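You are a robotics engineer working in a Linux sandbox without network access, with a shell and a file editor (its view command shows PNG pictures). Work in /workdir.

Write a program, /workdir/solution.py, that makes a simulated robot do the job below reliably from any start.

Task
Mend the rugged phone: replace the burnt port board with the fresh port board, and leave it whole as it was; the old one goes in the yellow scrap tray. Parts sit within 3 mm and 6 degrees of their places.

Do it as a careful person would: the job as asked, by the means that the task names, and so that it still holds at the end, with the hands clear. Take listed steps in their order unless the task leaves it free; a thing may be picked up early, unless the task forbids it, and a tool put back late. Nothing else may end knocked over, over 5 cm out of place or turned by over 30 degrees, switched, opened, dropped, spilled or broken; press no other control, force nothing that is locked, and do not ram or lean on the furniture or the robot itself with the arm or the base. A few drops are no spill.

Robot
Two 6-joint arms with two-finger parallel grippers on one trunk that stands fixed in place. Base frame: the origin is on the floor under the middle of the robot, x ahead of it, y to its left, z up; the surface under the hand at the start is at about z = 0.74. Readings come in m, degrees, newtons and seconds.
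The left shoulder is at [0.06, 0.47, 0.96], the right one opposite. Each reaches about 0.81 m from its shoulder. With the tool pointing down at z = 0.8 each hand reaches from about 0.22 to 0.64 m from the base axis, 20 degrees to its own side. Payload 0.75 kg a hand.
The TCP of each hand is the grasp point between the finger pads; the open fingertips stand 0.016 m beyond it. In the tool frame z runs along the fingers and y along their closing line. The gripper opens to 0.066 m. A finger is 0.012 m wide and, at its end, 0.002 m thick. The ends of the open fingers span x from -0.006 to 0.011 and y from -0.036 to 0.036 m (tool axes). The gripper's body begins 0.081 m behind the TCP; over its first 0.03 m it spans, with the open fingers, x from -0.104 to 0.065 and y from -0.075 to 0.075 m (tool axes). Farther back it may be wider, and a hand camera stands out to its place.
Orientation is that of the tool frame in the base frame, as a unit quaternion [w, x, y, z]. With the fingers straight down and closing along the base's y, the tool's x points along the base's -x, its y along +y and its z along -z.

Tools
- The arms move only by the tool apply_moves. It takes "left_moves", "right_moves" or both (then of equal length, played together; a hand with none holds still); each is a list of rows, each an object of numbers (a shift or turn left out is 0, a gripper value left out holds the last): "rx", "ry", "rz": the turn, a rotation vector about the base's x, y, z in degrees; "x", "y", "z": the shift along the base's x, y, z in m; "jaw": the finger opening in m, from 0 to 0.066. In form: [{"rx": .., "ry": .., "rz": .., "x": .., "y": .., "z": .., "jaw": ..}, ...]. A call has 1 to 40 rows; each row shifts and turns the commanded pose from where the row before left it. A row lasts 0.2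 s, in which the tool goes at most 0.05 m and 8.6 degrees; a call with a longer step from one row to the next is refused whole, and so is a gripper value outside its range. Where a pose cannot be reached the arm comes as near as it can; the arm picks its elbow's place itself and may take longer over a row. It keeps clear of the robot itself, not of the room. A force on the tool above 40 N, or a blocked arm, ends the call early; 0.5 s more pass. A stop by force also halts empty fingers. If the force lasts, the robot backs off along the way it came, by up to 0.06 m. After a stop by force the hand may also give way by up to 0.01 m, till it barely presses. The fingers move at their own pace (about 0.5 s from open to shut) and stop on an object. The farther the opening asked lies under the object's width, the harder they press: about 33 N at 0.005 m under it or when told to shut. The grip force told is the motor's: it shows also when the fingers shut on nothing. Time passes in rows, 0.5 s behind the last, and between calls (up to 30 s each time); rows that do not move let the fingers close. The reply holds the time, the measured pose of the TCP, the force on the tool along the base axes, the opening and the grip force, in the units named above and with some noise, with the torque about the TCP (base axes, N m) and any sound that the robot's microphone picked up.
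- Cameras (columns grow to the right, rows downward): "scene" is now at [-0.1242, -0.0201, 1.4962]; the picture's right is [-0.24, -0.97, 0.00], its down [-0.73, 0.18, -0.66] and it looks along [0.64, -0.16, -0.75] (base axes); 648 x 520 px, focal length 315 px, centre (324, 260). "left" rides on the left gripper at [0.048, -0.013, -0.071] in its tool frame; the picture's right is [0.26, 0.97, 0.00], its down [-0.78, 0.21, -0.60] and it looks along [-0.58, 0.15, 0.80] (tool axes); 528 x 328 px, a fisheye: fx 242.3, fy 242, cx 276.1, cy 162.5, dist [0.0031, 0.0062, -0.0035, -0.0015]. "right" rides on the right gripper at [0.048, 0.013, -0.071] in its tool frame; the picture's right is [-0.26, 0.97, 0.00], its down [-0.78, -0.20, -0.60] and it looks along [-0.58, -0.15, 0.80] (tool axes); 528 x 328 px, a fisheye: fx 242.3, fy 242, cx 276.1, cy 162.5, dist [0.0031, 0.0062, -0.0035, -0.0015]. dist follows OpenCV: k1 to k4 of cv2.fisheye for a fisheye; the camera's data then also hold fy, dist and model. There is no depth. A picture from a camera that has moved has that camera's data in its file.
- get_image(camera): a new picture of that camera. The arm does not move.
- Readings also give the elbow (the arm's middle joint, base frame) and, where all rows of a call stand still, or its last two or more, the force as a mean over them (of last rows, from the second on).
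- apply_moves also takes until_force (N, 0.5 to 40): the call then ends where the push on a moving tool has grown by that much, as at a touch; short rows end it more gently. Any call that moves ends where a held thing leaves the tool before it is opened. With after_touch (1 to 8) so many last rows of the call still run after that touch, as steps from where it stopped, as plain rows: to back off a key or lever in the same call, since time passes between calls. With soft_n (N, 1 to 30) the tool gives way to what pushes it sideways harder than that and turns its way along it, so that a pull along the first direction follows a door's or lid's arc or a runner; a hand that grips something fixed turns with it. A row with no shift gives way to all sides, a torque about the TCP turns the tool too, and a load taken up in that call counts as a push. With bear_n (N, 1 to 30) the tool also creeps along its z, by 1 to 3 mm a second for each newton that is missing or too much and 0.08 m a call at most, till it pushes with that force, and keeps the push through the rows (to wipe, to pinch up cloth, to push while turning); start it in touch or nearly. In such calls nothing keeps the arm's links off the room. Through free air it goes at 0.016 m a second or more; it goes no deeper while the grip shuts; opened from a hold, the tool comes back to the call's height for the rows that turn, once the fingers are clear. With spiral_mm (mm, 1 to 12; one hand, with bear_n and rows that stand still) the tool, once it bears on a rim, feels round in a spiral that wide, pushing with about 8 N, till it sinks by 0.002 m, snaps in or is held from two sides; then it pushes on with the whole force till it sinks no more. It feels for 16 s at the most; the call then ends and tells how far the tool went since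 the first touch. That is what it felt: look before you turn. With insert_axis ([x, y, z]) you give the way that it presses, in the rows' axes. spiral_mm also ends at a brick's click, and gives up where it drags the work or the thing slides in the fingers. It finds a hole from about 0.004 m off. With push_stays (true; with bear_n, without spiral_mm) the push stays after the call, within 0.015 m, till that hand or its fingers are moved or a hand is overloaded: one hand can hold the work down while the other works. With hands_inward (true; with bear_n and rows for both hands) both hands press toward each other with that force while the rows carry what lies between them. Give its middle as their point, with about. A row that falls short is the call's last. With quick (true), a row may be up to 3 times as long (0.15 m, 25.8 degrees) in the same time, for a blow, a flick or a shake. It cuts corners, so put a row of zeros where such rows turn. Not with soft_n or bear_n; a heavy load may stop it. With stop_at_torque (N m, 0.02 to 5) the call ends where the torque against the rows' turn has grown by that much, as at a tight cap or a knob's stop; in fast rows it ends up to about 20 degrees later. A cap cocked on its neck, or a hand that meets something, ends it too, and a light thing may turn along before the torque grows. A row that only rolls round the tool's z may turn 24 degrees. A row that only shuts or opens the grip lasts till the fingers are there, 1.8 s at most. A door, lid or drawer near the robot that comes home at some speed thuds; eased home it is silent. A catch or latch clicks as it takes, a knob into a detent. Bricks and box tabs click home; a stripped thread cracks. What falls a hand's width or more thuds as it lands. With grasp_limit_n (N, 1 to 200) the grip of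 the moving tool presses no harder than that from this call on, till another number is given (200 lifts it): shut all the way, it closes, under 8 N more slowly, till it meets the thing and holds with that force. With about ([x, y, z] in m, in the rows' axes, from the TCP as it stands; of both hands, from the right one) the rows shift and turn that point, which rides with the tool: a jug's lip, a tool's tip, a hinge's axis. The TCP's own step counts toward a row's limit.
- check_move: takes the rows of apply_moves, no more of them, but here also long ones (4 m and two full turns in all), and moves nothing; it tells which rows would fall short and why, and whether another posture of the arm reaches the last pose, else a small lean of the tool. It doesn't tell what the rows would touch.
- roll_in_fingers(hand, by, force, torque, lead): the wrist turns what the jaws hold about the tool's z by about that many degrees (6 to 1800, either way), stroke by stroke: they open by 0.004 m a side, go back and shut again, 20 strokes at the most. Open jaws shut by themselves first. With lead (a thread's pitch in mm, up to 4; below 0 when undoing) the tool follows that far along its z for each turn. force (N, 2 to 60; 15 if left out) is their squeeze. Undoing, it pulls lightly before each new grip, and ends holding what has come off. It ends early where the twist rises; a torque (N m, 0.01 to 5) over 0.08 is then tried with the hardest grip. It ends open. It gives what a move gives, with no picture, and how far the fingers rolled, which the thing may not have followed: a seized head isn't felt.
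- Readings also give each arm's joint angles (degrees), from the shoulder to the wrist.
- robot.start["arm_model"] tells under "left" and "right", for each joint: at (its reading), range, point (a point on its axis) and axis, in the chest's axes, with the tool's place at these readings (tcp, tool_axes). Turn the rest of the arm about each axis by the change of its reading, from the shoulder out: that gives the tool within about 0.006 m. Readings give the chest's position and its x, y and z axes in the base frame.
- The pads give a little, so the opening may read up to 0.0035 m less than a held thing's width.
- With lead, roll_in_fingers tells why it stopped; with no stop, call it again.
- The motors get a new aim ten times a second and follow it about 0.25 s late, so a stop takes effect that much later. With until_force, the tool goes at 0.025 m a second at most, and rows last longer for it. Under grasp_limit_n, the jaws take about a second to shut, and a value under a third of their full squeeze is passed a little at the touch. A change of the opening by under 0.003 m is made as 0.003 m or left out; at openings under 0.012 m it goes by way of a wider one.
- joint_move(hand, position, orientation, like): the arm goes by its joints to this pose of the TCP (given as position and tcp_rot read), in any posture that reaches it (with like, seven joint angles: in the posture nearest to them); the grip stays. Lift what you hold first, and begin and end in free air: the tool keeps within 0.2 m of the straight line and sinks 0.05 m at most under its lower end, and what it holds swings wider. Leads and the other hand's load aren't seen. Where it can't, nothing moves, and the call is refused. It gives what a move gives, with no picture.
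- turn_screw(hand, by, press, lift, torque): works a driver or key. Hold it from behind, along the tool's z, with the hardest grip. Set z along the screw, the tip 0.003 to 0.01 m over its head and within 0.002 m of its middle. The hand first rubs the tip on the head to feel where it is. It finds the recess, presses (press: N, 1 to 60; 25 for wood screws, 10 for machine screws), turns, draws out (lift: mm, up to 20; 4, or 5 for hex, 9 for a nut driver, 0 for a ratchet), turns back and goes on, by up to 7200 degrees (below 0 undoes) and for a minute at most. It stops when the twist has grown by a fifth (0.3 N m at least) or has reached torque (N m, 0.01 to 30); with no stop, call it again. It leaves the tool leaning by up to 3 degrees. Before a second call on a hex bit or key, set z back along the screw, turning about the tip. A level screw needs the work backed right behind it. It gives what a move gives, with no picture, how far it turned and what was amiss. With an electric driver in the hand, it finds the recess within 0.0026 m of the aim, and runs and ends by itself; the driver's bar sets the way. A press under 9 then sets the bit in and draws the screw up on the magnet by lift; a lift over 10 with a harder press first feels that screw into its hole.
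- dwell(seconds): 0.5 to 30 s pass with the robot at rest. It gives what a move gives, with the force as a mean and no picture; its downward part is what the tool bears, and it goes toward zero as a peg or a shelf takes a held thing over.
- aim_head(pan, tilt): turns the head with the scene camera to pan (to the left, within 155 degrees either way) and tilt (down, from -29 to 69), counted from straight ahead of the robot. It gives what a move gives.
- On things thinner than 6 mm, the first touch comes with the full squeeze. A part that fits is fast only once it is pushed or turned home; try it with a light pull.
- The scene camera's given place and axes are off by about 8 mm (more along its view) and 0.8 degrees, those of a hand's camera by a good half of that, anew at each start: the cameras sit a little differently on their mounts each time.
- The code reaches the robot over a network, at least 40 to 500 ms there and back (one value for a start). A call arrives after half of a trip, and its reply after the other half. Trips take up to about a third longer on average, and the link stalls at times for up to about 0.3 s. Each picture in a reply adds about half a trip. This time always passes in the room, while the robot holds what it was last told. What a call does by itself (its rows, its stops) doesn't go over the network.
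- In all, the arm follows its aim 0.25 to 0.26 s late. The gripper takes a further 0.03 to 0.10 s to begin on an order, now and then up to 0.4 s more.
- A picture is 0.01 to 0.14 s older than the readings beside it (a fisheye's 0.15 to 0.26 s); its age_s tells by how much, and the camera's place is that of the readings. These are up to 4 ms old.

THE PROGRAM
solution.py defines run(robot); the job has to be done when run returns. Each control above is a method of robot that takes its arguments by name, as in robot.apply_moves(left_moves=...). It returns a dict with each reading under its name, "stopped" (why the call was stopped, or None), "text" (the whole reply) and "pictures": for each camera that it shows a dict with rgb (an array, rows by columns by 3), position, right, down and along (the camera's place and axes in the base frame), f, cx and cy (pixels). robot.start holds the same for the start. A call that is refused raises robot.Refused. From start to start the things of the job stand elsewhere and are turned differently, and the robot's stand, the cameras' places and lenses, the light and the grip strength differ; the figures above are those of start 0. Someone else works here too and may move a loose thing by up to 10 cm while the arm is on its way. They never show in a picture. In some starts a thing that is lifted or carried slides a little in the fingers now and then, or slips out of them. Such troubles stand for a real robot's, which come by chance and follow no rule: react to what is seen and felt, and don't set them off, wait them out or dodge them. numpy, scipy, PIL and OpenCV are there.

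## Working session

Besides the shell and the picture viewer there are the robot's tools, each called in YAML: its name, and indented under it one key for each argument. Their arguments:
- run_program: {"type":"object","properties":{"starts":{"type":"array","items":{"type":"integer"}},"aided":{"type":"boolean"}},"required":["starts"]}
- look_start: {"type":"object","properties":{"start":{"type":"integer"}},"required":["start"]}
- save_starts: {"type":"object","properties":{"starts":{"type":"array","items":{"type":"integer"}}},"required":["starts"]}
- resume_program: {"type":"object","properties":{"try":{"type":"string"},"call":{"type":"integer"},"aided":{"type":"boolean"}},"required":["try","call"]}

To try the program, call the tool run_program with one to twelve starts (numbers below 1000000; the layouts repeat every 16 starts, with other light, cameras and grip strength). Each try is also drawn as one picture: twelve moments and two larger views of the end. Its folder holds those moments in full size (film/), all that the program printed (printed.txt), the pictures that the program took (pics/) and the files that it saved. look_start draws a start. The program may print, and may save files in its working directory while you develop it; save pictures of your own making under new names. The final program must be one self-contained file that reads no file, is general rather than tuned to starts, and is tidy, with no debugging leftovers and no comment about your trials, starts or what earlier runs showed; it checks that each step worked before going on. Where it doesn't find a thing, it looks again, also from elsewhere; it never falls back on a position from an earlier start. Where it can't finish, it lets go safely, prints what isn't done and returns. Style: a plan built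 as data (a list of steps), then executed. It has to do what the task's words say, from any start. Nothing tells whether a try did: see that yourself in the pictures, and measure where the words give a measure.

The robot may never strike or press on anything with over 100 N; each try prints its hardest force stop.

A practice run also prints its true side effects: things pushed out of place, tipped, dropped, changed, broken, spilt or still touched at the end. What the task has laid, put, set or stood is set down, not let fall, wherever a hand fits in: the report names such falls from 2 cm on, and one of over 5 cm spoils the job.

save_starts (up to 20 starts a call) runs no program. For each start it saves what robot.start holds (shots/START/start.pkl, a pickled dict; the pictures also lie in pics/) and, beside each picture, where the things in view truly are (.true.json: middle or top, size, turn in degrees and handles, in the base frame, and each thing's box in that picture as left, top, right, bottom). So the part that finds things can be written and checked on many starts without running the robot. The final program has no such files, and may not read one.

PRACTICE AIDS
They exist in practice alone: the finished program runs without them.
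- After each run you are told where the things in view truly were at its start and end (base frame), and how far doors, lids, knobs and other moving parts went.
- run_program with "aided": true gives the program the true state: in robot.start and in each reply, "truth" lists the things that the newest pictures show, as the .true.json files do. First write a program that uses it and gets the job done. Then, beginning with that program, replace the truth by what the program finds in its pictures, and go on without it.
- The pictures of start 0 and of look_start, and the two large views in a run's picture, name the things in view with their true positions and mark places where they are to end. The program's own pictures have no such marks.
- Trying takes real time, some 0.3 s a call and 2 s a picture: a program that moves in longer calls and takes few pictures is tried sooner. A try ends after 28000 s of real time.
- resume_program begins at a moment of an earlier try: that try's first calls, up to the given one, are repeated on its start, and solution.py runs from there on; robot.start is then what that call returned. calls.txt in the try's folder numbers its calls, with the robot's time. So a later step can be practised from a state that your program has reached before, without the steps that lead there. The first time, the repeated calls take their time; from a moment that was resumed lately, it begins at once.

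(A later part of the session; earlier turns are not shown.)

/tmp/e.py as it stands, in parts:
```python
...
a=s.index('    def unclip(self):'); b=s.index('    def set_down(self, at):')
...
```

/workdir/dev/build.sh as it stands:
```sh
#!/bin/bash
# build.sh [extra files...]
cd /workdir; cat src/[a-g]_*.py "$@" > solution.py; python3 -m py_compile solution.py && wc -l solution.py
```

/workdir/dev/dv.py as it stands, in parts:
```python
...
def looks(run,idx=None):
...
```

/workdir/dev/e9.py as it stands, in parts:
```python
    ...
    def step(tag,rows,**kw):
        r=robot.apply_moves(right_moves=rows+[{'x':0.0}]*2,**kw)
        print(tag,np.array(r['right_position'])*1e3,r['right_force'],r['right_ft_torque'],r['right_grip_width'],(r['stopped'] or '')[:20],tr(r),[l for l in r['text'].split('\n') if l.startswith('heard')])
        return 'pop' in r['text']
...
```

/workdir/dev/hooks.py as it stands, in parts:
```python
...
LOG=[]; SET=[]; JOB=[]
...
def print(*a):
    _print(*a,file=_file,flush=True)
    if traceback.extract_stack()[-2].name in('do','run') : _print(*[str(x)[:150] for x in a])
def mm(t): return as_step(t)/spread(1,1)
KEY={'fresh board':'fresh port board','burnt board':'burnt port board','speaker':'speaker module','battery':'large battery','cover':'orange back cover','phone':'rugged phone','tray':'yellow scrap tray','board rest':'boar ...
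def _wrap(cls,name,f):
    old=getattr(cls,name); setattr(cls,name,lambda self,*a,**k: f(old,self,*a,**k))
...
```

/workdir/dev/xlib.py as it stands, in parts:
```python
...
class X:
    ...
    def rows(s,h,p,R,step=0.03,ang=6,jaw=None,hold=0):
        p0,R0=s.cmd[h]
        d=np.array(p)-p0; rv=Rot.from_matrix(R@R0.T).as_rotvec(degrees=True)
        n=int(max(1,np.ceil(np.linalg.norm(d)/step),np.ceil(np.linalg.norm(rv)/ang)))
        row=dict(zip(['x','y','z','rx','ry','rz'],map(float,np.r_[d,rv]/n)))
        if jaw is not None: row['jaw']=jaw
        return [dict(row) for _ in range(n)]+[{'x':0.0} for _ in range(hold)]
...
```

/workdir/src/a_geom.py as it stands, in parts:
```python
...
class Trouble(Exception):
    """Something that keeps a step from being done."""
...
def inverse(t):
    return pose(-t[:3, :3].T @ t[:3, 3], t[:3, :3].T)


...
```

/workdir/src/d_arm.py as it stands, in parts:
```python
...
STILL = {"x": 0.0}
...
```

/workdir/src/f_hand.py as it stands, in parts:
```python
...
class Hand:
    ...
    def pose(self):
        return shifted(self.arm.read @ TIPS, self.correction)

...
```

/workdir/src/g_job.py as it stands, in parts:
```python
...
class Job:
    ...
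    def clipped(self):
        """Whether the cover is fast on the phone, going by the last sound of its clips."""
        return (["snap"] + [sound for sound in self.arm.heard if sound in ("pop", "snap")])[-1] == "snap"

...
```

View /workdir/pics/s1.png

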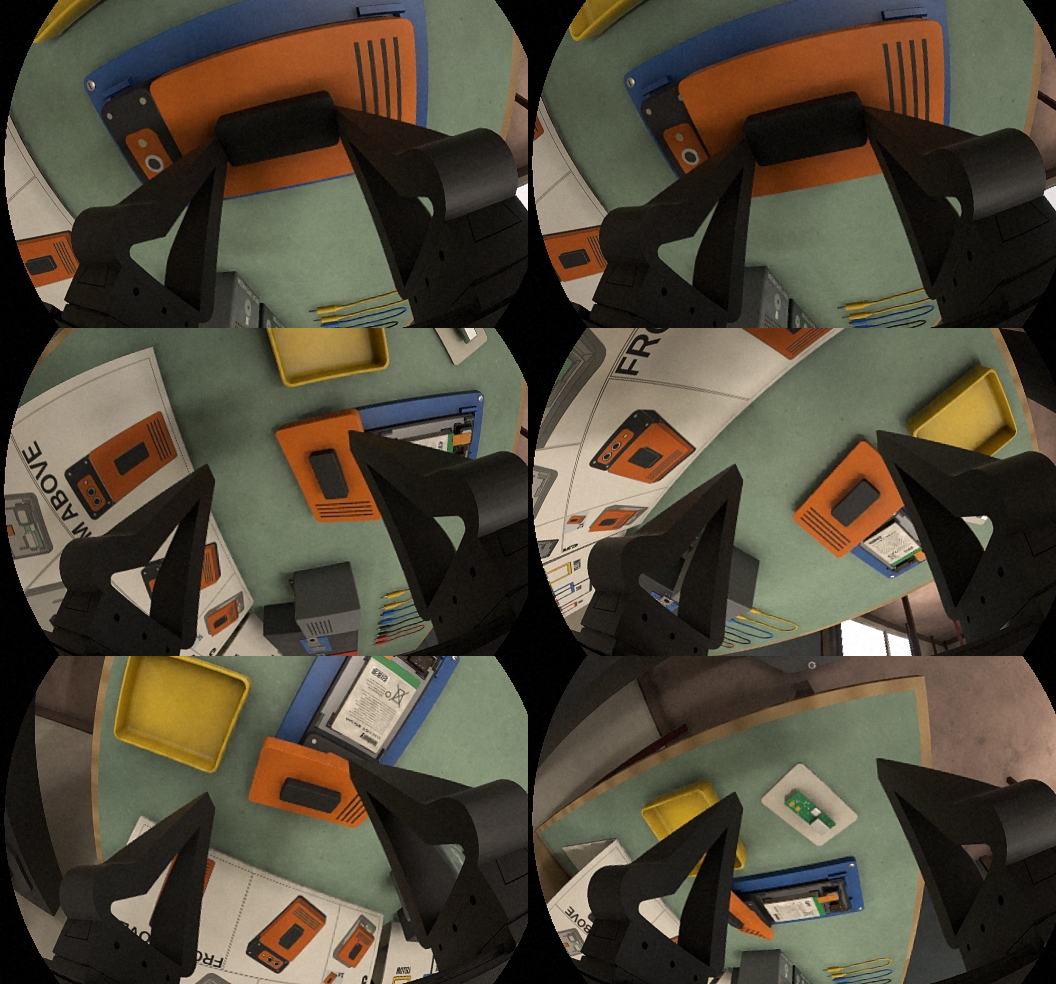

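```bash
cd /workdir && cat > dev/drops.py <<'EOF'


# ---- dev: injected drops
import random
RNG=random.Random(); DROP=dict(count=None,done=set(),step=None,chance=0.7,most=1)
def _hold(old,h,body):
    old(h,body)
    DROP['count']=RNG.randint(4,32) if DROP['step'] not in DROP['done'] and RNG.random()<DROP['chance'] else None
    DROP['done'].add(DROP['step'])
_wrap(Hand,'hold',_hold)
def _do2(old,j,step): DROP['step']=step.words; return old(j,step)
_wrap(Job,'do',_do2)
def _play(old,a,rows,**o):
    j=JOB[0]; h=j.hand
    if h.held and DROP['count'] is not None and not o and not (h.held.name=='cover' and j.clipped()) and not any('jaw' in r for r in rows):
        if DROP['count']<len(rows):
            k=DROP['count']; DROP['count']=None
            r=[dict(x) for x in rows[:k+1]]; r[-1]['jaw']=min(a.width+0.008,0.066)
            old(a,r+[STILL]); old(a,[{'jaw':0.0}])
            print('      DROP',h.held.name,'at',mm(inverse(j.bench.things['phone'].pose)@h.pose@h.grip).round(0),'w',a.width)
            raise Trouble('the arm was stopped (injected)')
        DROP['count']-=len(rows)
    old(a,rows,**o)
_wrap(Arm,'play_rows',_play)
def _lose(old,b,name):
    print('      lose',name); old(b,name)
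_wrap(Bench,'lose',_lose)
def _find(old,j,name):
    known=name in j.bench.things
    try: body=old(j,name)
    except Trouble as t:
        print('      NOTFOUND',name,[(t['centre'],t['yaw'],t['tilt']) for L in LOG[-11:] for t in L['truth'] or [] if t['name']==KEY[name] and 'centre' in t][:1])
        if 'found' in str(t): raise SystemError('stop')
        raise
    if not known: print('      FOUND',name,mm(body.pose).round(1),[(t['centre'],t['yaw'],t['tilt']) for t in j.robot.truth or [] if t['name']==KEY[name] and 'centre' in t])
    return body
_wrap(Job,'find',_find)
EOF
dev/build.sh dev/hooks.py dev/drops.py; python3 - <<'EOF'
import pickle,glob
D=pickle.load(open(glob.glob('/workdir/runs/036_start32/looks.pkl')[0],'rb'))
print(D['looks'][20]['truth'][:3])
EOF
```

```text
1555 solution.py
[{'name': 'fresh port board', 'centre': [0.36, -0.071, 0.756], 'size': [0.056, 0.02, 0.008], 'yaw': -150.0, 'tilt': 0, 'foot_top_z': [0.752, 0.76]}, {'name': 'large battery', 'centre': [0.471, -0.285, 0.746], 'size': [0.048, 0.1, 0.011], 'yaw': 105.0, 'tilt': 0, 'foot_top_z': [0.74, 0.751]}, {'name': 'orange back cover', 'centre': [0.603, -0.261, 0.751], 'size': [0.076, 0.122, 0.022], 'yaw': 150.0, 'tilt': 0, 'foot_top_z': [0.74, 0.762]}]
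```

run_program:
  starts: [0,1,2,3,4,5]
  aided: true

```text
start 0: the program ran to its end; ended at 182 s after 130 calls; force stops 0; side effects: none; picture: runs/046_start0/film.png
truly, at the start (base frame, m): fresh port board middle [0.36, -0.071, 0.756], turned -150.0 degrees; orange back cover middle [0.5, -0.116, 0.768], turned 180.0 degrees; yellow scrap tray top [0.35, -0.205, 0.744], turned -180.0 degrees; leaflet middle [0.529, -0.468, 0.873], turned 174.0 degrees; yellow scrap tray middle [0.35, -0.205, 0.752], turned -180.0 degrees; rugged phone middle [0.5, -0.135, 0.759], turned 180.0 degrees; board rest middle [0.36, -0.071, 0.746], turned -150.0 degrees
truly, at the end (base frame, m): fresh port board middle [0.36, -0.071, 0.756], turned -150.0 degrees; speaker module middle [0.484, -0.073, 0.762], turned 179.0 degrees; large battery middle [0.47, -0.284, 0.745], turned 105.0 degrees; orange back cover middle [0.602, -0.26, 0.751], turned 150.0 degrees; burnt port board middle [0.501, -0.073, 0.761], turned 180.0 degrees; yellow scrap tray top [0.35, -0.205, 0.744], turned -180.0 degrees; board rest middle [0.36, -0.071, 0.746], turned -150.0 degrees; yellow scrap tray middle [0.35, -0.205, 0.752], turned -180.0 degrees; rugged phone middle [0.5, -0.135, 0.759], turned -180.0 degrees; leaflet middle [0.529, -0.468, 0.873], turned 174.0 degrees
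take the battery out: the battery slipped out of the fingers
take the speaker out: the speaker slipped out of the fingers
take the speaker out: a pose is out of reach
take the speaker out: a pose is out of reach
take the speaker out: a pose is out of reach
take the speaker out: a pose is out of reach
Not done: take the speaker out; put the burnt board in the tray; put the fresh board in; put the speaker back; put the battery back; press the cover h

start 1: the program ran to its end; ended at 116 s after 72 calls; force stops 0; side effects: none; picture: runs/046_start1/film.png
truly, at the start (base frame, m): fresh port board middle [0.348, -0.057, 0.756], turned 169.0 degrees; orange back cover middle [0.5, -0.116, 0.768], turned 180.0 degrees; yellow scrap tray top [0.37, -0.181, 0.744], turned 174.0 degrees; board rest middle [0.348, -0.057, 0.746], turned 169.0 degrees; yellow scrap tray middle [0.37, -0.181, 0.752], turned 174.0 degrees; rugged phone middle [0.5, -0.135, 0.759], turned 180.0 degrees; leaflet middle [0.505, -0.464, 0.873], turned -175.0 degrees
truly, at the end (base frame, m): fresh port board middle [0.348, -0.057, 0.756], turned 169.0 degrees; orange back cover middle [0.495, -0.114, 0.772], turned 179.0 degrees; yellow scrap tray top [0.37, -0.181, 0.744], turned 174.0 degrees; board rest middle [0.348, -0.057, 0.746], turned 169.0 degrees; yellow scrap tray middle [0.37, -0.181, 0.752], turned 174.0 degrees; rugged phone middle [0.5, -0.135, 0.759], turned 180.0 degrees; leaflet middle [0.505, -0.464, 0.873], turned -175.0 degrees
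take the cover off: the cover slipped out of the fingers
take the cover off: the cover isn't where it was
take the cover off: the cover isn't where it was
take the cover off: the cover isn't where it was
take the cover off: the cover isn't where it was
Not done: take the cover off; take the battery out; take the speaker out; put the burnt board in the tray; put the fresh board in; put the speaker bac

start 2: the program ran to its end; ended at 636 s after 458 calls; force stops 0; side effects: none; picture: runs/046_start2/film.png
truly, at the start (base frame, m): fresh port board middle [0.354, -0.047, 0.756], turned -153.0 degrees; orange back cover middle [0.5, -0.116, 0.768], turned 180.0 degrees; yellow scrap tray top [0.357, -0.163, 0.744], turned -176.0 degrees; leaflet middle [0.527, -0.493, 0.873], turned -174.0 degrees; board rest middle [0.354, -0.047, 0.746], turned -153.0 degrees; yellow scrap tray middle [0.357, -0.163, 0.752], turned -176.0 degrees; rugged phone middle [0.5, -0.135, 0.759], turned 180.0 degrees
truly, at the end (base frame, m): fresh port board middle [0.5, -0.073, 0.761], turned 180.0 degrees; orange back cover middle [0.5, -0.116, 0.768], turned -180.0 degrees; burnt port board middle [0.355, -0.169, 0.748], turned -178.0 degrees; yellow scrap tray top [0.356, -0.166, 0.744], turned -178.0 degrees; yellow scrap tray middle [0.356, -0.166, 0.752], turned -178.0 degrees; board rest middle [0.354, -0.047, 0.746], turned -153.0 degrees; rugged phone middle [0.5, -0.135, 0.759], turned -180.0 degrees; leaflet middle [0.527, -0.493, 0.873], turned -174.0 degrees
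take the cover off: the cover slipped out of the fingers
take the battery out: the battery slipped out of the fingers
take the speaker out: the speaker slipped out of the fingers
put the fresh board in: the fresh board slipped out of the fingers
put the speaker back: the speaker slipped out of the fingers
press the cover home: the cover slipped out of the fingers
The phone is mended, and the burnt board lies in the tray.

start 3: the program ran to its end; ended at 258 s after 176 calls; force stops 0; side effects: none; picture: runs/046_start3/film.png
truly, at the start (base frame, m): fresh port board middle [0.418, -0.067, 0.756], turned 163.0 degrees; orange back cover middle [0.55, -0.166, 0.768], turned 180.0 degrees; yellow scrap tray top [0.4, -0.255, 0.744], turned -180.0 degrees; board rest middle [0.418, -0.067, 0.746], turned 163.0 degrees; yellow scrap tray middle [0.4, -0.255, 0.752], turned -180.0 degrees; rugged phone middle [0.55, -0.185, 0.759], turned 180.0 degrees; leaflet middle [0.571, -0.526, 0.873], turned -172.0 degrees
truly, at the end (base frame, m): fresh port board middle [0.418, -0.067, 0.756], turned 163.0 degrees; speaker module middle [0.533, -0.123, 0.762], turned -180.0 degrees; large battery middle [0.557, -0.312, 0.745], turned 93.0 degrees; orange back cover middle [0.421, -0.159, 0.751], turned 90.0 degrees; burnt port board middle [0.55, -0.123, 0.761], turned -180.0 degrees; yellow scrap tray top [0.4, -0.255, 0.744], turned -180.0 degrees; yellow scrap tray middle [0.4, -0.255, 0.752], turned -180.0 degrees; board rest middle [0.418, -0.067, 0.746], turned 163.0 degrees; rugged phone middle [0.55, -0.185, 0.759], turned -180.0 degrees; leaflet middle [0.571, -0.526, 0.873], turned -172.0 degrees
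take the cover off: the cover slipped out of the fingers
take the battery out: the battery slipped out of the fingers
take the battery out: something holds the hand back
take the battery out: something holds the hand back
take the battery out: something holds the hand back
take the battery out: something holds the hand back
Not done: take the battery out; take the speaker out; put the burnt board in the tray; put the fresh board in; put the speaker back; put the battery b

start 4: the program ran to its end; ended at 340 s after 191 calls; force stops 0; side effects: none; picture: runs/046_start4/film.png
truly, at the start (base frame, m): fresh port board middle [0.337, -0.024, 0.756], turned 173.0 degrees; orange back cover middle [0.5, -0.116, 0.768], turned 180.0 degrees; yellow scrap tray top [0.35, -0.205, 0.744], turned -180.0 degrees; leaflet middle [0.515, -0.484, 0.873], turned 176.0 degrees; board rest middle [0.337, -0.024, 0.746], turned 173.0 degrees; yellow scrap tray middle [0.35, -0.205, 0.752], turned -180.0 degrees; rugged phone middle [0.5, -0.135, 0.759], turned 180.0 degrees
truly, at the end (base frame, m): fresh port board middle [0.337, -0.024, 0.756], turned 173.0 degrees; speaker module middle [0.421, -0.04, 0.744], turned 179.0 degrees; large battery middle [0.601, -0.249, 0.745], turned 164.0 degrees; orange back cover middle [0.37, -0.109, 0.751], turned 89.0 degrees; burnt port board middle [0.5, -0.073, 0.761], turned 180.0 degrees; yellow scrap tray top [0.35, -0.205, 0.744], turned -180.0 degrees; yellow scrap tray middle [0.35, -0.205, 0.752], turned -180.0 degrees; board rest middle [0.337, -0.024, 0.746], turned 173.0 degrees; rugged phone middle [0.5, -0.135, 0.759], turned 180.0 degrees; leaflet middle [0.515, -0.484, 0.873],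 turned 176.0 degrees
take the battery out: the battery slipped out of the fingers
take the speaker out: the speaker slipped out of the fingers
take the speaker out: a pose is out of reach
take the speaker out: a pose is out of reach
take the speaker out: a pose is out of reach
take the speaker out: a pose is out of reach
Not done: take the speaker out; put the burnt board in the tray; put the fresh board in; put the speaker back; put the battery back; press the cover h

start 5: the program ran to its end; ended at 465 s after 299 calls; force stops 0; side effects: none; picture: runs/046_start5/film.png
truly, at the start (base frame, m): fresh port board middle [0.331, -0.048, 0.756], turned -148.0 degrees; orange back cover middle [0.5, -0.116, 0.768], turned 180.0 degrees; yellow scrap tray top [0.35, -0.205, 0.744], turned -180.0 degrees; leaflet middle [0.522, -0.489, 0.873], turned -179.0 degrees; yellow scrap tray middle [0.35, -0.205, 0.752], turned -180.0 degrees; rugged phone middle [0.5, -0.135, 0.759], turned 180.0 degrees; board rest middle [0.331, -0.048, 0.746], turned -148.0 degrees
truly, at the end (base frame, m): fresh port board middle [0.5, -0.072, 0.761], turned 180.0 degrees; speaker module middle [0.499, 0.023, 0.744], turned -179.0 degrees; large battery middle [0.4, -0.099, 0.745], turned 165.0 degrees; orange back cover middle [0.606, -0.255, 0.751], turned 150.0 degrees; burnt port board middle [0.35, -0.202, 0.748], turned -179.0 degrees; yellow scrap tray top [0.351, -0.202, 0.744], turned -179.0 degrees; board rest middle [0.331, -0.048, 0.746], turned -148.0 degrees; yellow scrap tray middle [0.351, -0.202, 0.752], turned -179.0 degrees; rugged phone middle [0.5, -0.135, 0.759], turned 180.0 degrees; leaflet middle [0.522, -0.489, 0.873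], turned -179.0 degrees
take the battery out: the battery slipped out of the fingers
take the speaker out: the speaker slipped out of the fingers
put the burnt board in the tray: the burnt board slipped out of the fingers
put the burnt board in the tray: the burnt board isn't where it was
put the speaker back: the speaker isn't where it was
put the speaker back: a pose is out of reach
put the speaker back: a pose is out of reach
put the speaker back: a pose is out of reach
put the speaker back: a pose is out of reach
Not done: put the speaker back; put the battery back; press the cover home; draw the hand away.
```

```bash
cd /workdir && cat > dev/dr.py <<'EOF'
import sys,glob,re
for f in sorted(glob.glob(f'runs/{sys.argv[1]}*/log.txt')):
    print('#####',f[5:16])
    last=None
    for l in open(f).read().splitlines():
        if re.search(r'DROP|FOUND|STOP|thud|CRASH',l) or re.match(r'[a-zA-Z]',l):
            l=re.sub(r'\s+',' ',l)[:170]
            if l!=last: print(' ',l)
            last=l
EOF
python3 dev/dr.py 046 | cut -c1-150; tail -40 runs/046_start0/log.txt | cut -c1-200
```

```text
##### 046_start0/
   FOUND fresh board [349.5 -65.3 752. -0. 0. 29.6] [([0.36, -0.071, 0.756], -150.0, 0)]
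   DROP battery at [-1. 18. 33. -0. 0. -0.] w 0.0
  take the battery out: the battery slipped out of the fingers
   FOUND battery [ 490.5 -111. 757. -0. -0. 0. ] [([0.501, -0.116, 0.762], 180.0, 0)]
   DROP speaker at [-33. 53. 39. 0. -0. -0.] w 0.0
  take the speaker out: the speaker slipped out of the fingers
   FOUND speaker [473.4 -67.1 758.2 -0. 0. -98.8] [([0.484, -0.073, 0.762], 179.0, 0)]
  take the speaker out: a pose is out of reach
  Not done: take the speaker out; put the burnt board in the tray; put the fresh board in; put the speaker back; put the battery back; press the cover
##### 046_start1/
   FOUND fresh board [358. -66.9 752. 0. -0. -11. ] [([0.348, -0.057, 0.756], 169.0, 0)]
   DROP cover at [-4. 19. 31. -0. 1. 1.] w 0.0
  take the cover off: the cover slipped out of the fingers
   FOUND cover [ 500.4 -122.6 766.6 -0. -0. -0.2] [([0.495, -0.114, 0.772], 179.0, 5)]
  take the cover off: the cover isn't where it was
   FOUND cover [ 500.3 -123.2 766.6 0. -0. 0.3] [([0.495, -0.114, 0.772], 179.0, 5)]
  take the cover off: the cover isn't where it was
   FOUND cover [ 500.3 -123.2 766.6 0. -0. 0.3] [([0.495, -0.114, 0.772], 179.0, 5)]
  take the cover off: the cover isn't where it was
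   FOUND cover [ 500.4 -123.2 766.6 0. -0. 0.4] [([0.495, -0.114, 0.772], 179.0, 5)]
  take the cover off: the cover isn't where it was
  Not done: take the cover off; take the battery out; take the speaker out; put the burnt board in the tray; put the fresh board in; put the speaker b
##### 046_start2/
   FOUND fresh board [362.9 -44.8 752. 0. 0. 27.7] [([0.354, -0.047, 0.756], -153.0, 0)]
   DROP cover at [ 3. -94. 38. 0. -0. -61.] w 0.0
  take the cover off: the cover slipped out of the fingers
   FOUND cover [ 508.5 -212.9 759.7 16.1 14. -56.6] [([0.5, -0.219, 0.771], 124.0, 20)]
   DROP battery at [-103. -139. 39. 0. -1. 0.] w 0.0
  take the battery out: the battery slipped out of the fingers
   FOUND battery [ 412. -260.4 740. -0. -0. -0.6] [([0.404, -0.263, 0.745], 180.0, 0)]
   DROP speaker at [-87. 44. 19. -0. 0. 0.] w 0.0
  take the speaker out: the speaker slipped out of the fingers
   FOUND speaker [422.4 -88.6 740. 0. -0. 1.9] [([0.414, -0.091, 0.744], -179.0, 0)]
   DROP fresh board at [-146. 88. 35. 0. -0. 28.] w 0.0
  put the fresh board in: the fresh board slipped out of the fingers
   FOUND fresh board [363.9 -44.6 752. 0. 0. 26.8] [([0.355, -0.047, 0.756], -153.0, 0)]
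   DROP speaker at [-83. 44. 35. -1. 0. 15.] w 0.0
  put the speaker back: the speaker slipped out of the fingers
   FOUND speaker [425.1 -87.7 740. 0. -0. 15. ] [([0.416, -0.09, 0.744], -165.0, 0)]
   DROP cover at [-2. 19. 32. -0. 0. 0.] w 0.0
  press the cover home: the cover slipped out of the fingers
   FOUND cover [ 508.7 -113.3 758.6 -0. 0.4 0.1] [([0.5, -0.116, 0.77], 180.0, 0)]
  The phone is mended, and the burnt board lies in the tray.
##### 046_start3/
   FOUND fresh board [426.3 -62.1 752. 0. 0. -17.1] [([0.418, -0.067, 0.756], 163.0, 0)]
   DROP cover at [-1. 21. 19. -0. -0. 1.] w 0.0
  take the cover off: the cover slipped out of the fingers
   FOUND cover [ 559.2 -161.3 758.4 0. 0.1 0.3] [([0.55, -0.166, 0.77], 180.0, 0)]
   DROP battery at [-16. -95. 35. 0. -0. -50.] w 0.0
  take the battery out: the battery slipped out of the fingers
   FOUND battery [ 567.3 -305.3 740. 0. -0. -86.5] [([0.557, -0.312, 0.745], 93.0, 0)]
  take the battery out: something holds the hand back
  Not done: take the battery out; take the speaker out; put the burnt board in the tray; put the fresh board in; put the speaker back; put the battery
##### 046_start4/
   FOUND fresh board [336.5 -16.9 752. -0. 0. -7.3] [([0.337, -0.024, 0.756], 173.0, 0)]
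   DROP battery at [ 102. -114. 11. 0. -1. -15.] w 0.0
  take the battery out: the battery slipped out of the fingers
   FOUND battery [ 604.4 -242.1 740. -0. -0. -14.2] [([0.604, -0.251, 0.745], 166.0, 0)]
   DROP speaker at [-79. 95. -4. -0. 0. -0.] w 0.0
  take the speaker out: the speaker slipped out of the fingers
   FOUND speaker [421.5 -32.9 740. -0. 0. 179. ] [([0.421, -0.04, 0.744], 179.0, 0)]
  take the speaker out: a pose is out of reach
  Not done: take the speaker out; put the burnt board in the tray; put the fresh board in; put the speaker back; put the battery back; press the cover
##### 046_start5/
   FOUND fresh board [331. -50.3 752. -0. 0. 31.6] [([0.331, -0.048, 0.756], -148.0, 0)]
   DROP battery at [-102. 36. 31. 0. 0. -15.] w 0.0
  take the battery out: the battery slipped out of the fingers
   FOUND battery [ 398.6 -103. 740. -0. -0. -14.3] [([0.399, -0.1, 0.745], 166.0, 0)]
   DROP speaker at [-82. 115. -2. -0. 0. 0.] w 0.0
  take the speaker out: the speaker slipped out of the fingers
   FOUND speaker [418.2 -23.1 740. -0. -0. -0.7] [([0.418, -0.02, 0.744], -180.0, 0)]
   DROP burnt board at [-136. -55. 38. 0. -1. -0.] w 0.0
  put the burnt board in the tray: the burnt board slipped out of the fingers
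   FOUND burnt board [ 359.4 -176.3 770.1 -1.8 5.3 -0.5] [([0.371, -0.179, 0.748], -179.0, 0)]
  put the burnt board in the tray: the burnt board isn't where it was
   FOUND burnt board [ 373.4 -182.2 744. 0. 0. 0.7] [([0.371, -0.179, 0.748], -179.0, 0)]
  put the speaker back: the speaker isn't where it was
   FOUND speaker [499.6 20.1 740. -0. -0. 178.1] [([0.499, 0.023, 0.744], -179.0, 0)]
  put the speaker back: a pose is out of reach
  Not done: put the speaker back; put the battery back; press the cover home; draw the hand away.
  117 #81 L22 take tips [-0.6  5.9 12.2] dc [-0.8 -0.7  0.2 -0.2  0.2 -0. ] hold:0.98/162 phon:0.81/497 cove:1.00/51 spea:0.88/51 burn:0.85/46 boar:1.00/45 batt:0.87/206
         settle H1.2,1.5,-1.1,0.0 H0.6,0.7,-1.3,0.0 -> [-0.2  0.3  0.4  0.   0.   0. ] wind 0.4
  124 #87 L23 hold tips [0.3 6.9 8.7] dc [ 0.7  0.7 -0.4  0.2 -0.2 -0. ] hold:0.99/141 phon:0.81/448 cove:1.00/47 spea:0.87/52 burn:0.83/47 boar:1.00/36 batt:0.93/188
  126 #89 L24 take tips [ 0.   6.1 20.4] dc [-0.1  0.  -0.1  0.  -0.   0. ] batt:0.99/394 hold:1.00/136 phon:0.86/360 cove:1.00/58 spea:0.53/19 burn:0.88/25 boar:1.00/60 fres:1.00/16
         held [ -0.  -11.5   1.7] at [ 0.1 17.6 18.7 -0.2  0.   0.1] w 0.0471 [([0.501, -0.117, 0.774], -180.0, 0)]
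  134 #92 L25 lay_aside tips [ -35.7 -153.8   38.1] dc [ 2.6 -1.5  0.1 -0.3 -0.9 -0.3] batt:1.00/394 hold:0.93/237 phon:0.90/273 cove:0.94/298 tray:0.80/35
         SLID [ -0.  -11.5   4.8] at [ -24.4 -151.    33.7    1.    -1.6  -75.5] w 0.0471 [([0.476, -0.285, 0.789], 104.0, 2)]
  137 #94 L26 set_down tips [ -43.7 -154.7   -0.3] dc [ 0.1 -0.2 -0.1 -0.1  0.2 -0. ] batt:1.00/394 hold:0.97/183 cove:0.95/395 tray:1.00/68
         held [ -0.  -11.5   4.8] at [ -32.7 -151.8   -5.2   -0.4    0.3  -74.8] w 0.0471 [([0.468, -0.286, 0.75], 105.0, 1)]
  139 #96 L27 set_down tips [ -41.1 -153.8   -4.5] dc [-0.   0.1 -0.   0.   0.  -0. ] batt:1.00/394 hold:0.97/176 cove:0.93/395 tray:1.00/65
         held [ -0.  -11.5   4.8] at [ -30.  -150.9   -9.3    0.1   -0.1  -74.8] w 0.0471 [([0.47, -0.285, 0.746], 105.0, 0)]
         RELEASE battery [ 0.    0.    0.7   0.01 -0.08  0.  ]
  143 #99 L28 set_down tips [ -41.7 -152.8   50.7] dc [-0.1  0.1  0.4 -0.  -0.1  0.1] hold:0.96/309 phon:0.90/261 cove:0.95/395 tray:0.98/83 batt:0.93/206
== take the speaker out (t=143, call 99)
  147 #102 L29 take tips [-19.2  66.1  50.2] dc [-2.6  1.9  1.2  1.7  0.9  0.7] hold:0.92/278 phon:0.86/929 cove:0.98/64 spea:0.77/93 burn:0.84/68 tray:0.95/56 batt:0.96/166
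  149 #104 L30 take tips [-15.8  61.3  20.4] dc [ 0.   0.1 -0.5  0.1 -0.1  0.1] hold:0.83/271 phon:0.86/770 cove:0.93/15 spea:0.78/93 burn:0.70/74 batt:0.97/153
  149 #105 L31 take tips [-15.7  61.3  20.4] dc [ 0.  0.  0. -0. -0. -0.] hold:0.84/272 phon:0.85/767 cove:0.93/15 spea:0.73/93 burn:0.70/71 batt:0.99/153
  152 #107 L32 take tips [-16.   61.1  15.9] dc [-0.4 -1.  -0.1 -0.3  0.1 -0. ] hold:0.81/278 phon:0.83/738 spea:0.80/93 burn:0.84/58 batt:0.99/145
         settle H-0.2,0.4,-1.2,0.1 -> [ 0.8 -0.1  0.  -0.  -0.3  0.2] wind 0.2
         settle H0.5,-0.2,-1.5,0.1 -> [-0.1  0.2  0.2 -0.2  0.3 -0.3] wind 0.4
  159 #113 L33 hold tips [-15.6  61.7  12.9] dc [ 0.4  0.8  0.3  0.3 -0.1  0. ] hold:0.81/273 phon:0.83/648 cove:0.92/13 spea:0.84/68 burn:0.67/48 batt:0.98/130
  162 #115 L34 take tips [-16.   62.3  24.5] dc [-0.2  0.4  0.1  0.1  0.1 -0. ] spea:1.00/148 hold:0.82/267 phon:0.85/746 cove:0.97/29 burn:0.41/39 batt:0.97/154
         held [0.3 0.1 4.6] at [-16.3  62.2  19.9   0.1   0.1  -0.3] w 0.0188 [([0.484, -0.073, 0.774], -180.0, 0)]
      DROP speaker at [-33.  53.  39.   0.  -0.  -0.] w 0.0
      lose speaker
take the speaker out: the speaker slipped out of the fingers
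  173 #123 L35 find tips [-123.8   54.2  108.6] dc [-0.7 -0.1 -0.9 -1.2 -0.1 -0.3] hold:0.98/306 phon:0.89/952 cove:0.93/208 burn:0.71/73 tray:0.98/183 boar:1.00/122 fres:0.88/134 batt:1.00/53
         refit speaker 0.74/84 [-16.6  61.3   8.2   0.   -0.   90.7] 
         refit speaker 0.77/86 [-16.8  62.6   8.2   0.    0.  -98.8] 
         refit speaker 0.66/90 [ -15.8   61.3    8.2    0.     0.  -171.6] 
         refit speaker 0.64/89 [-15.8  61.3   8.2   0.   -0.    8.5] 
         refit speaker 0.59/85 [-16.5  61.3   8.2   0.   -0.  -22.7] 
         refit speaker 0.59/85 [-15.7  63.1   8.2  -0.   -0.  152.6] 
      locate speaker [473.4 -67.1 758.2  -0.    0.  -98.8]
      FOUND speaker [473.4 -67.1 758.2  -0.    0.  -98.8] [([0.484, -0.073, 0.762], 179.0, 0)]
take the speaker out: a pose is out of reach
take the speaker out: a pose is out of reach
take the speaker out: a pose is out of reach
take the speaker out: a pose is out of reach
Not done: take the speaker out; put the burnt board in the tray; put the fresh board in; put the speaker back; put the battery back; press the cover home; draw the hand away.
```

```bash
cd /workdir && python3 - <<'EOF'
import glob,re,numpy as np
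num=lambda s:[float(x) for x in re.findall(r'-?\d+\.?\d*',s)]
for f in sorted(glob.glob('runs/03[0-6]*/log.txt')+glob.glob('runs/046*/log.txt')):
    L=open(f).read().splitlines(); out=[]; prev=None; step=''
    for i,l in enumerate(L):
        if l.startswith('=='): step=l[3:].split(' (')[0]; prev=None
        m=re.match(r'\s+(SLID|held) \[(.*?)\]',l)
        if m:
            g=np.array(num(m[2]))
            if m[1]=='SLID' and prev is not None and abs(g-prev).max()>1.2: out.append(f"{step.split()[0][:2]}-{step.split()[2][:4]}@{L[i-1].split()[3][:5]}{(g-prev).round(1).tolist()}")
            prev=g
        if "isn't where" in l: out.append(l[-40:])
    if out: print(f[5:16],*out)
EOF
```

```text
030_start16 d in: the fresh board isn't where it was
030_start21 ta-cove@lay_a[-0.1, -0.5, 2.6]
031_start19 pu-burn@set_d[-2.3, 0.0, 1.2]
032_start18 tray: the burnt board isn't where it was tray: the burnt board isn't where it was tray: the burnt board isn't where it was tray: the burnt board isn't where it was
032_start20 pr-cove@put_i[0.1, -3.2, 0.0]
032_start23 ker back: the speaker isn't where it was
034_start20 pu-fres@put_i[0.0, 0.0, 2.0]
034_start24 ta-cove@lay_a[-0.8, -0.3, 1.3] pu-batt@put_i[0.0, -0.1, 5.2]
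034_start25 ta-batt@lay_a[0.0, 0.0, 3.1]
035_start26 pu-fres@put_i[0.1, 0.0, 3.2]
035_start28 ta-cove@lay_a[0.3, 0.0, 5.5] ta-spea@lay_a[-1.5, 0.1, 1.2]
035_start29 ery back: the battery isn't where it was
035_start30 pu-fres@put_i[0.0, 0.0, 1.3]
036_start32 ery back: the battery isn't where it was
036_start36 pu-batt@put_i[0.1, 0.1, 2.5]
036_start37 cover home: the cover isn't where it was
036_start38  cover off: the cover isn't where it was  cover off: the cover isn't where it was
036_start41 ery back: the battery isn't where it was
046_start0/ ta-batt@lay_a[0.0, 0.0, 3.1]
046_start1/  cover off: the cover isn't where it was  cover off: the cover isn't where it was  cover off: the cover isn't where it was  cover off: the cover isn't where it was
046_start5/ ta-batt@set_d[0.0, 0.1, 3.3] tray: the burnt board isn't where it was ker back: the speaker isn't where it was
```

```bash
cd /workdir && python3 - <<'EOF'
import pickle,glob,numpy as np
for r in ['030_start16','032_start23','035_start29','036_start32','036_start37','036_start41','046_start5']:
    D=pickle.load(open(f'runs/{r}/looks.pkl','rb')); last={}
    for i,L in enumerate(D['looks']):
        for t in L['truth'] or []:
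            if 'centre' not in t: continue
            n=t['name']; c=np.array(t['centre'])
            if n in last and np.linalg.norm(c[:2]-last[n][0][:2])>0.012 and abs(c[2]-last[n][0][2])<0.02 and c[2]<0.757 and last[n][0][2]<0.757: print(r,i,L['tag'],n,last[n],c,t['yaw'])
            last[n]=(c,t['yaw'])
EOF
python3 - <<'EOF'
import pickle
D=pickle.load(open('/workdir/runs/046_start5/looks.pkl','rb'))
print(D['model']['right']['range'])
EOF
```

```text
[[-175.0, 175.0], [-104.0, 70.0], [0.0, 0.0], [2.0, 178.0], [-175.0, 175.0], [-105.0, 126.0], [-175.0, 175.0]]Traceback (most recent call last):
  File "<stdin>", line 9, in <module>
KeyError: 'yaw'
```

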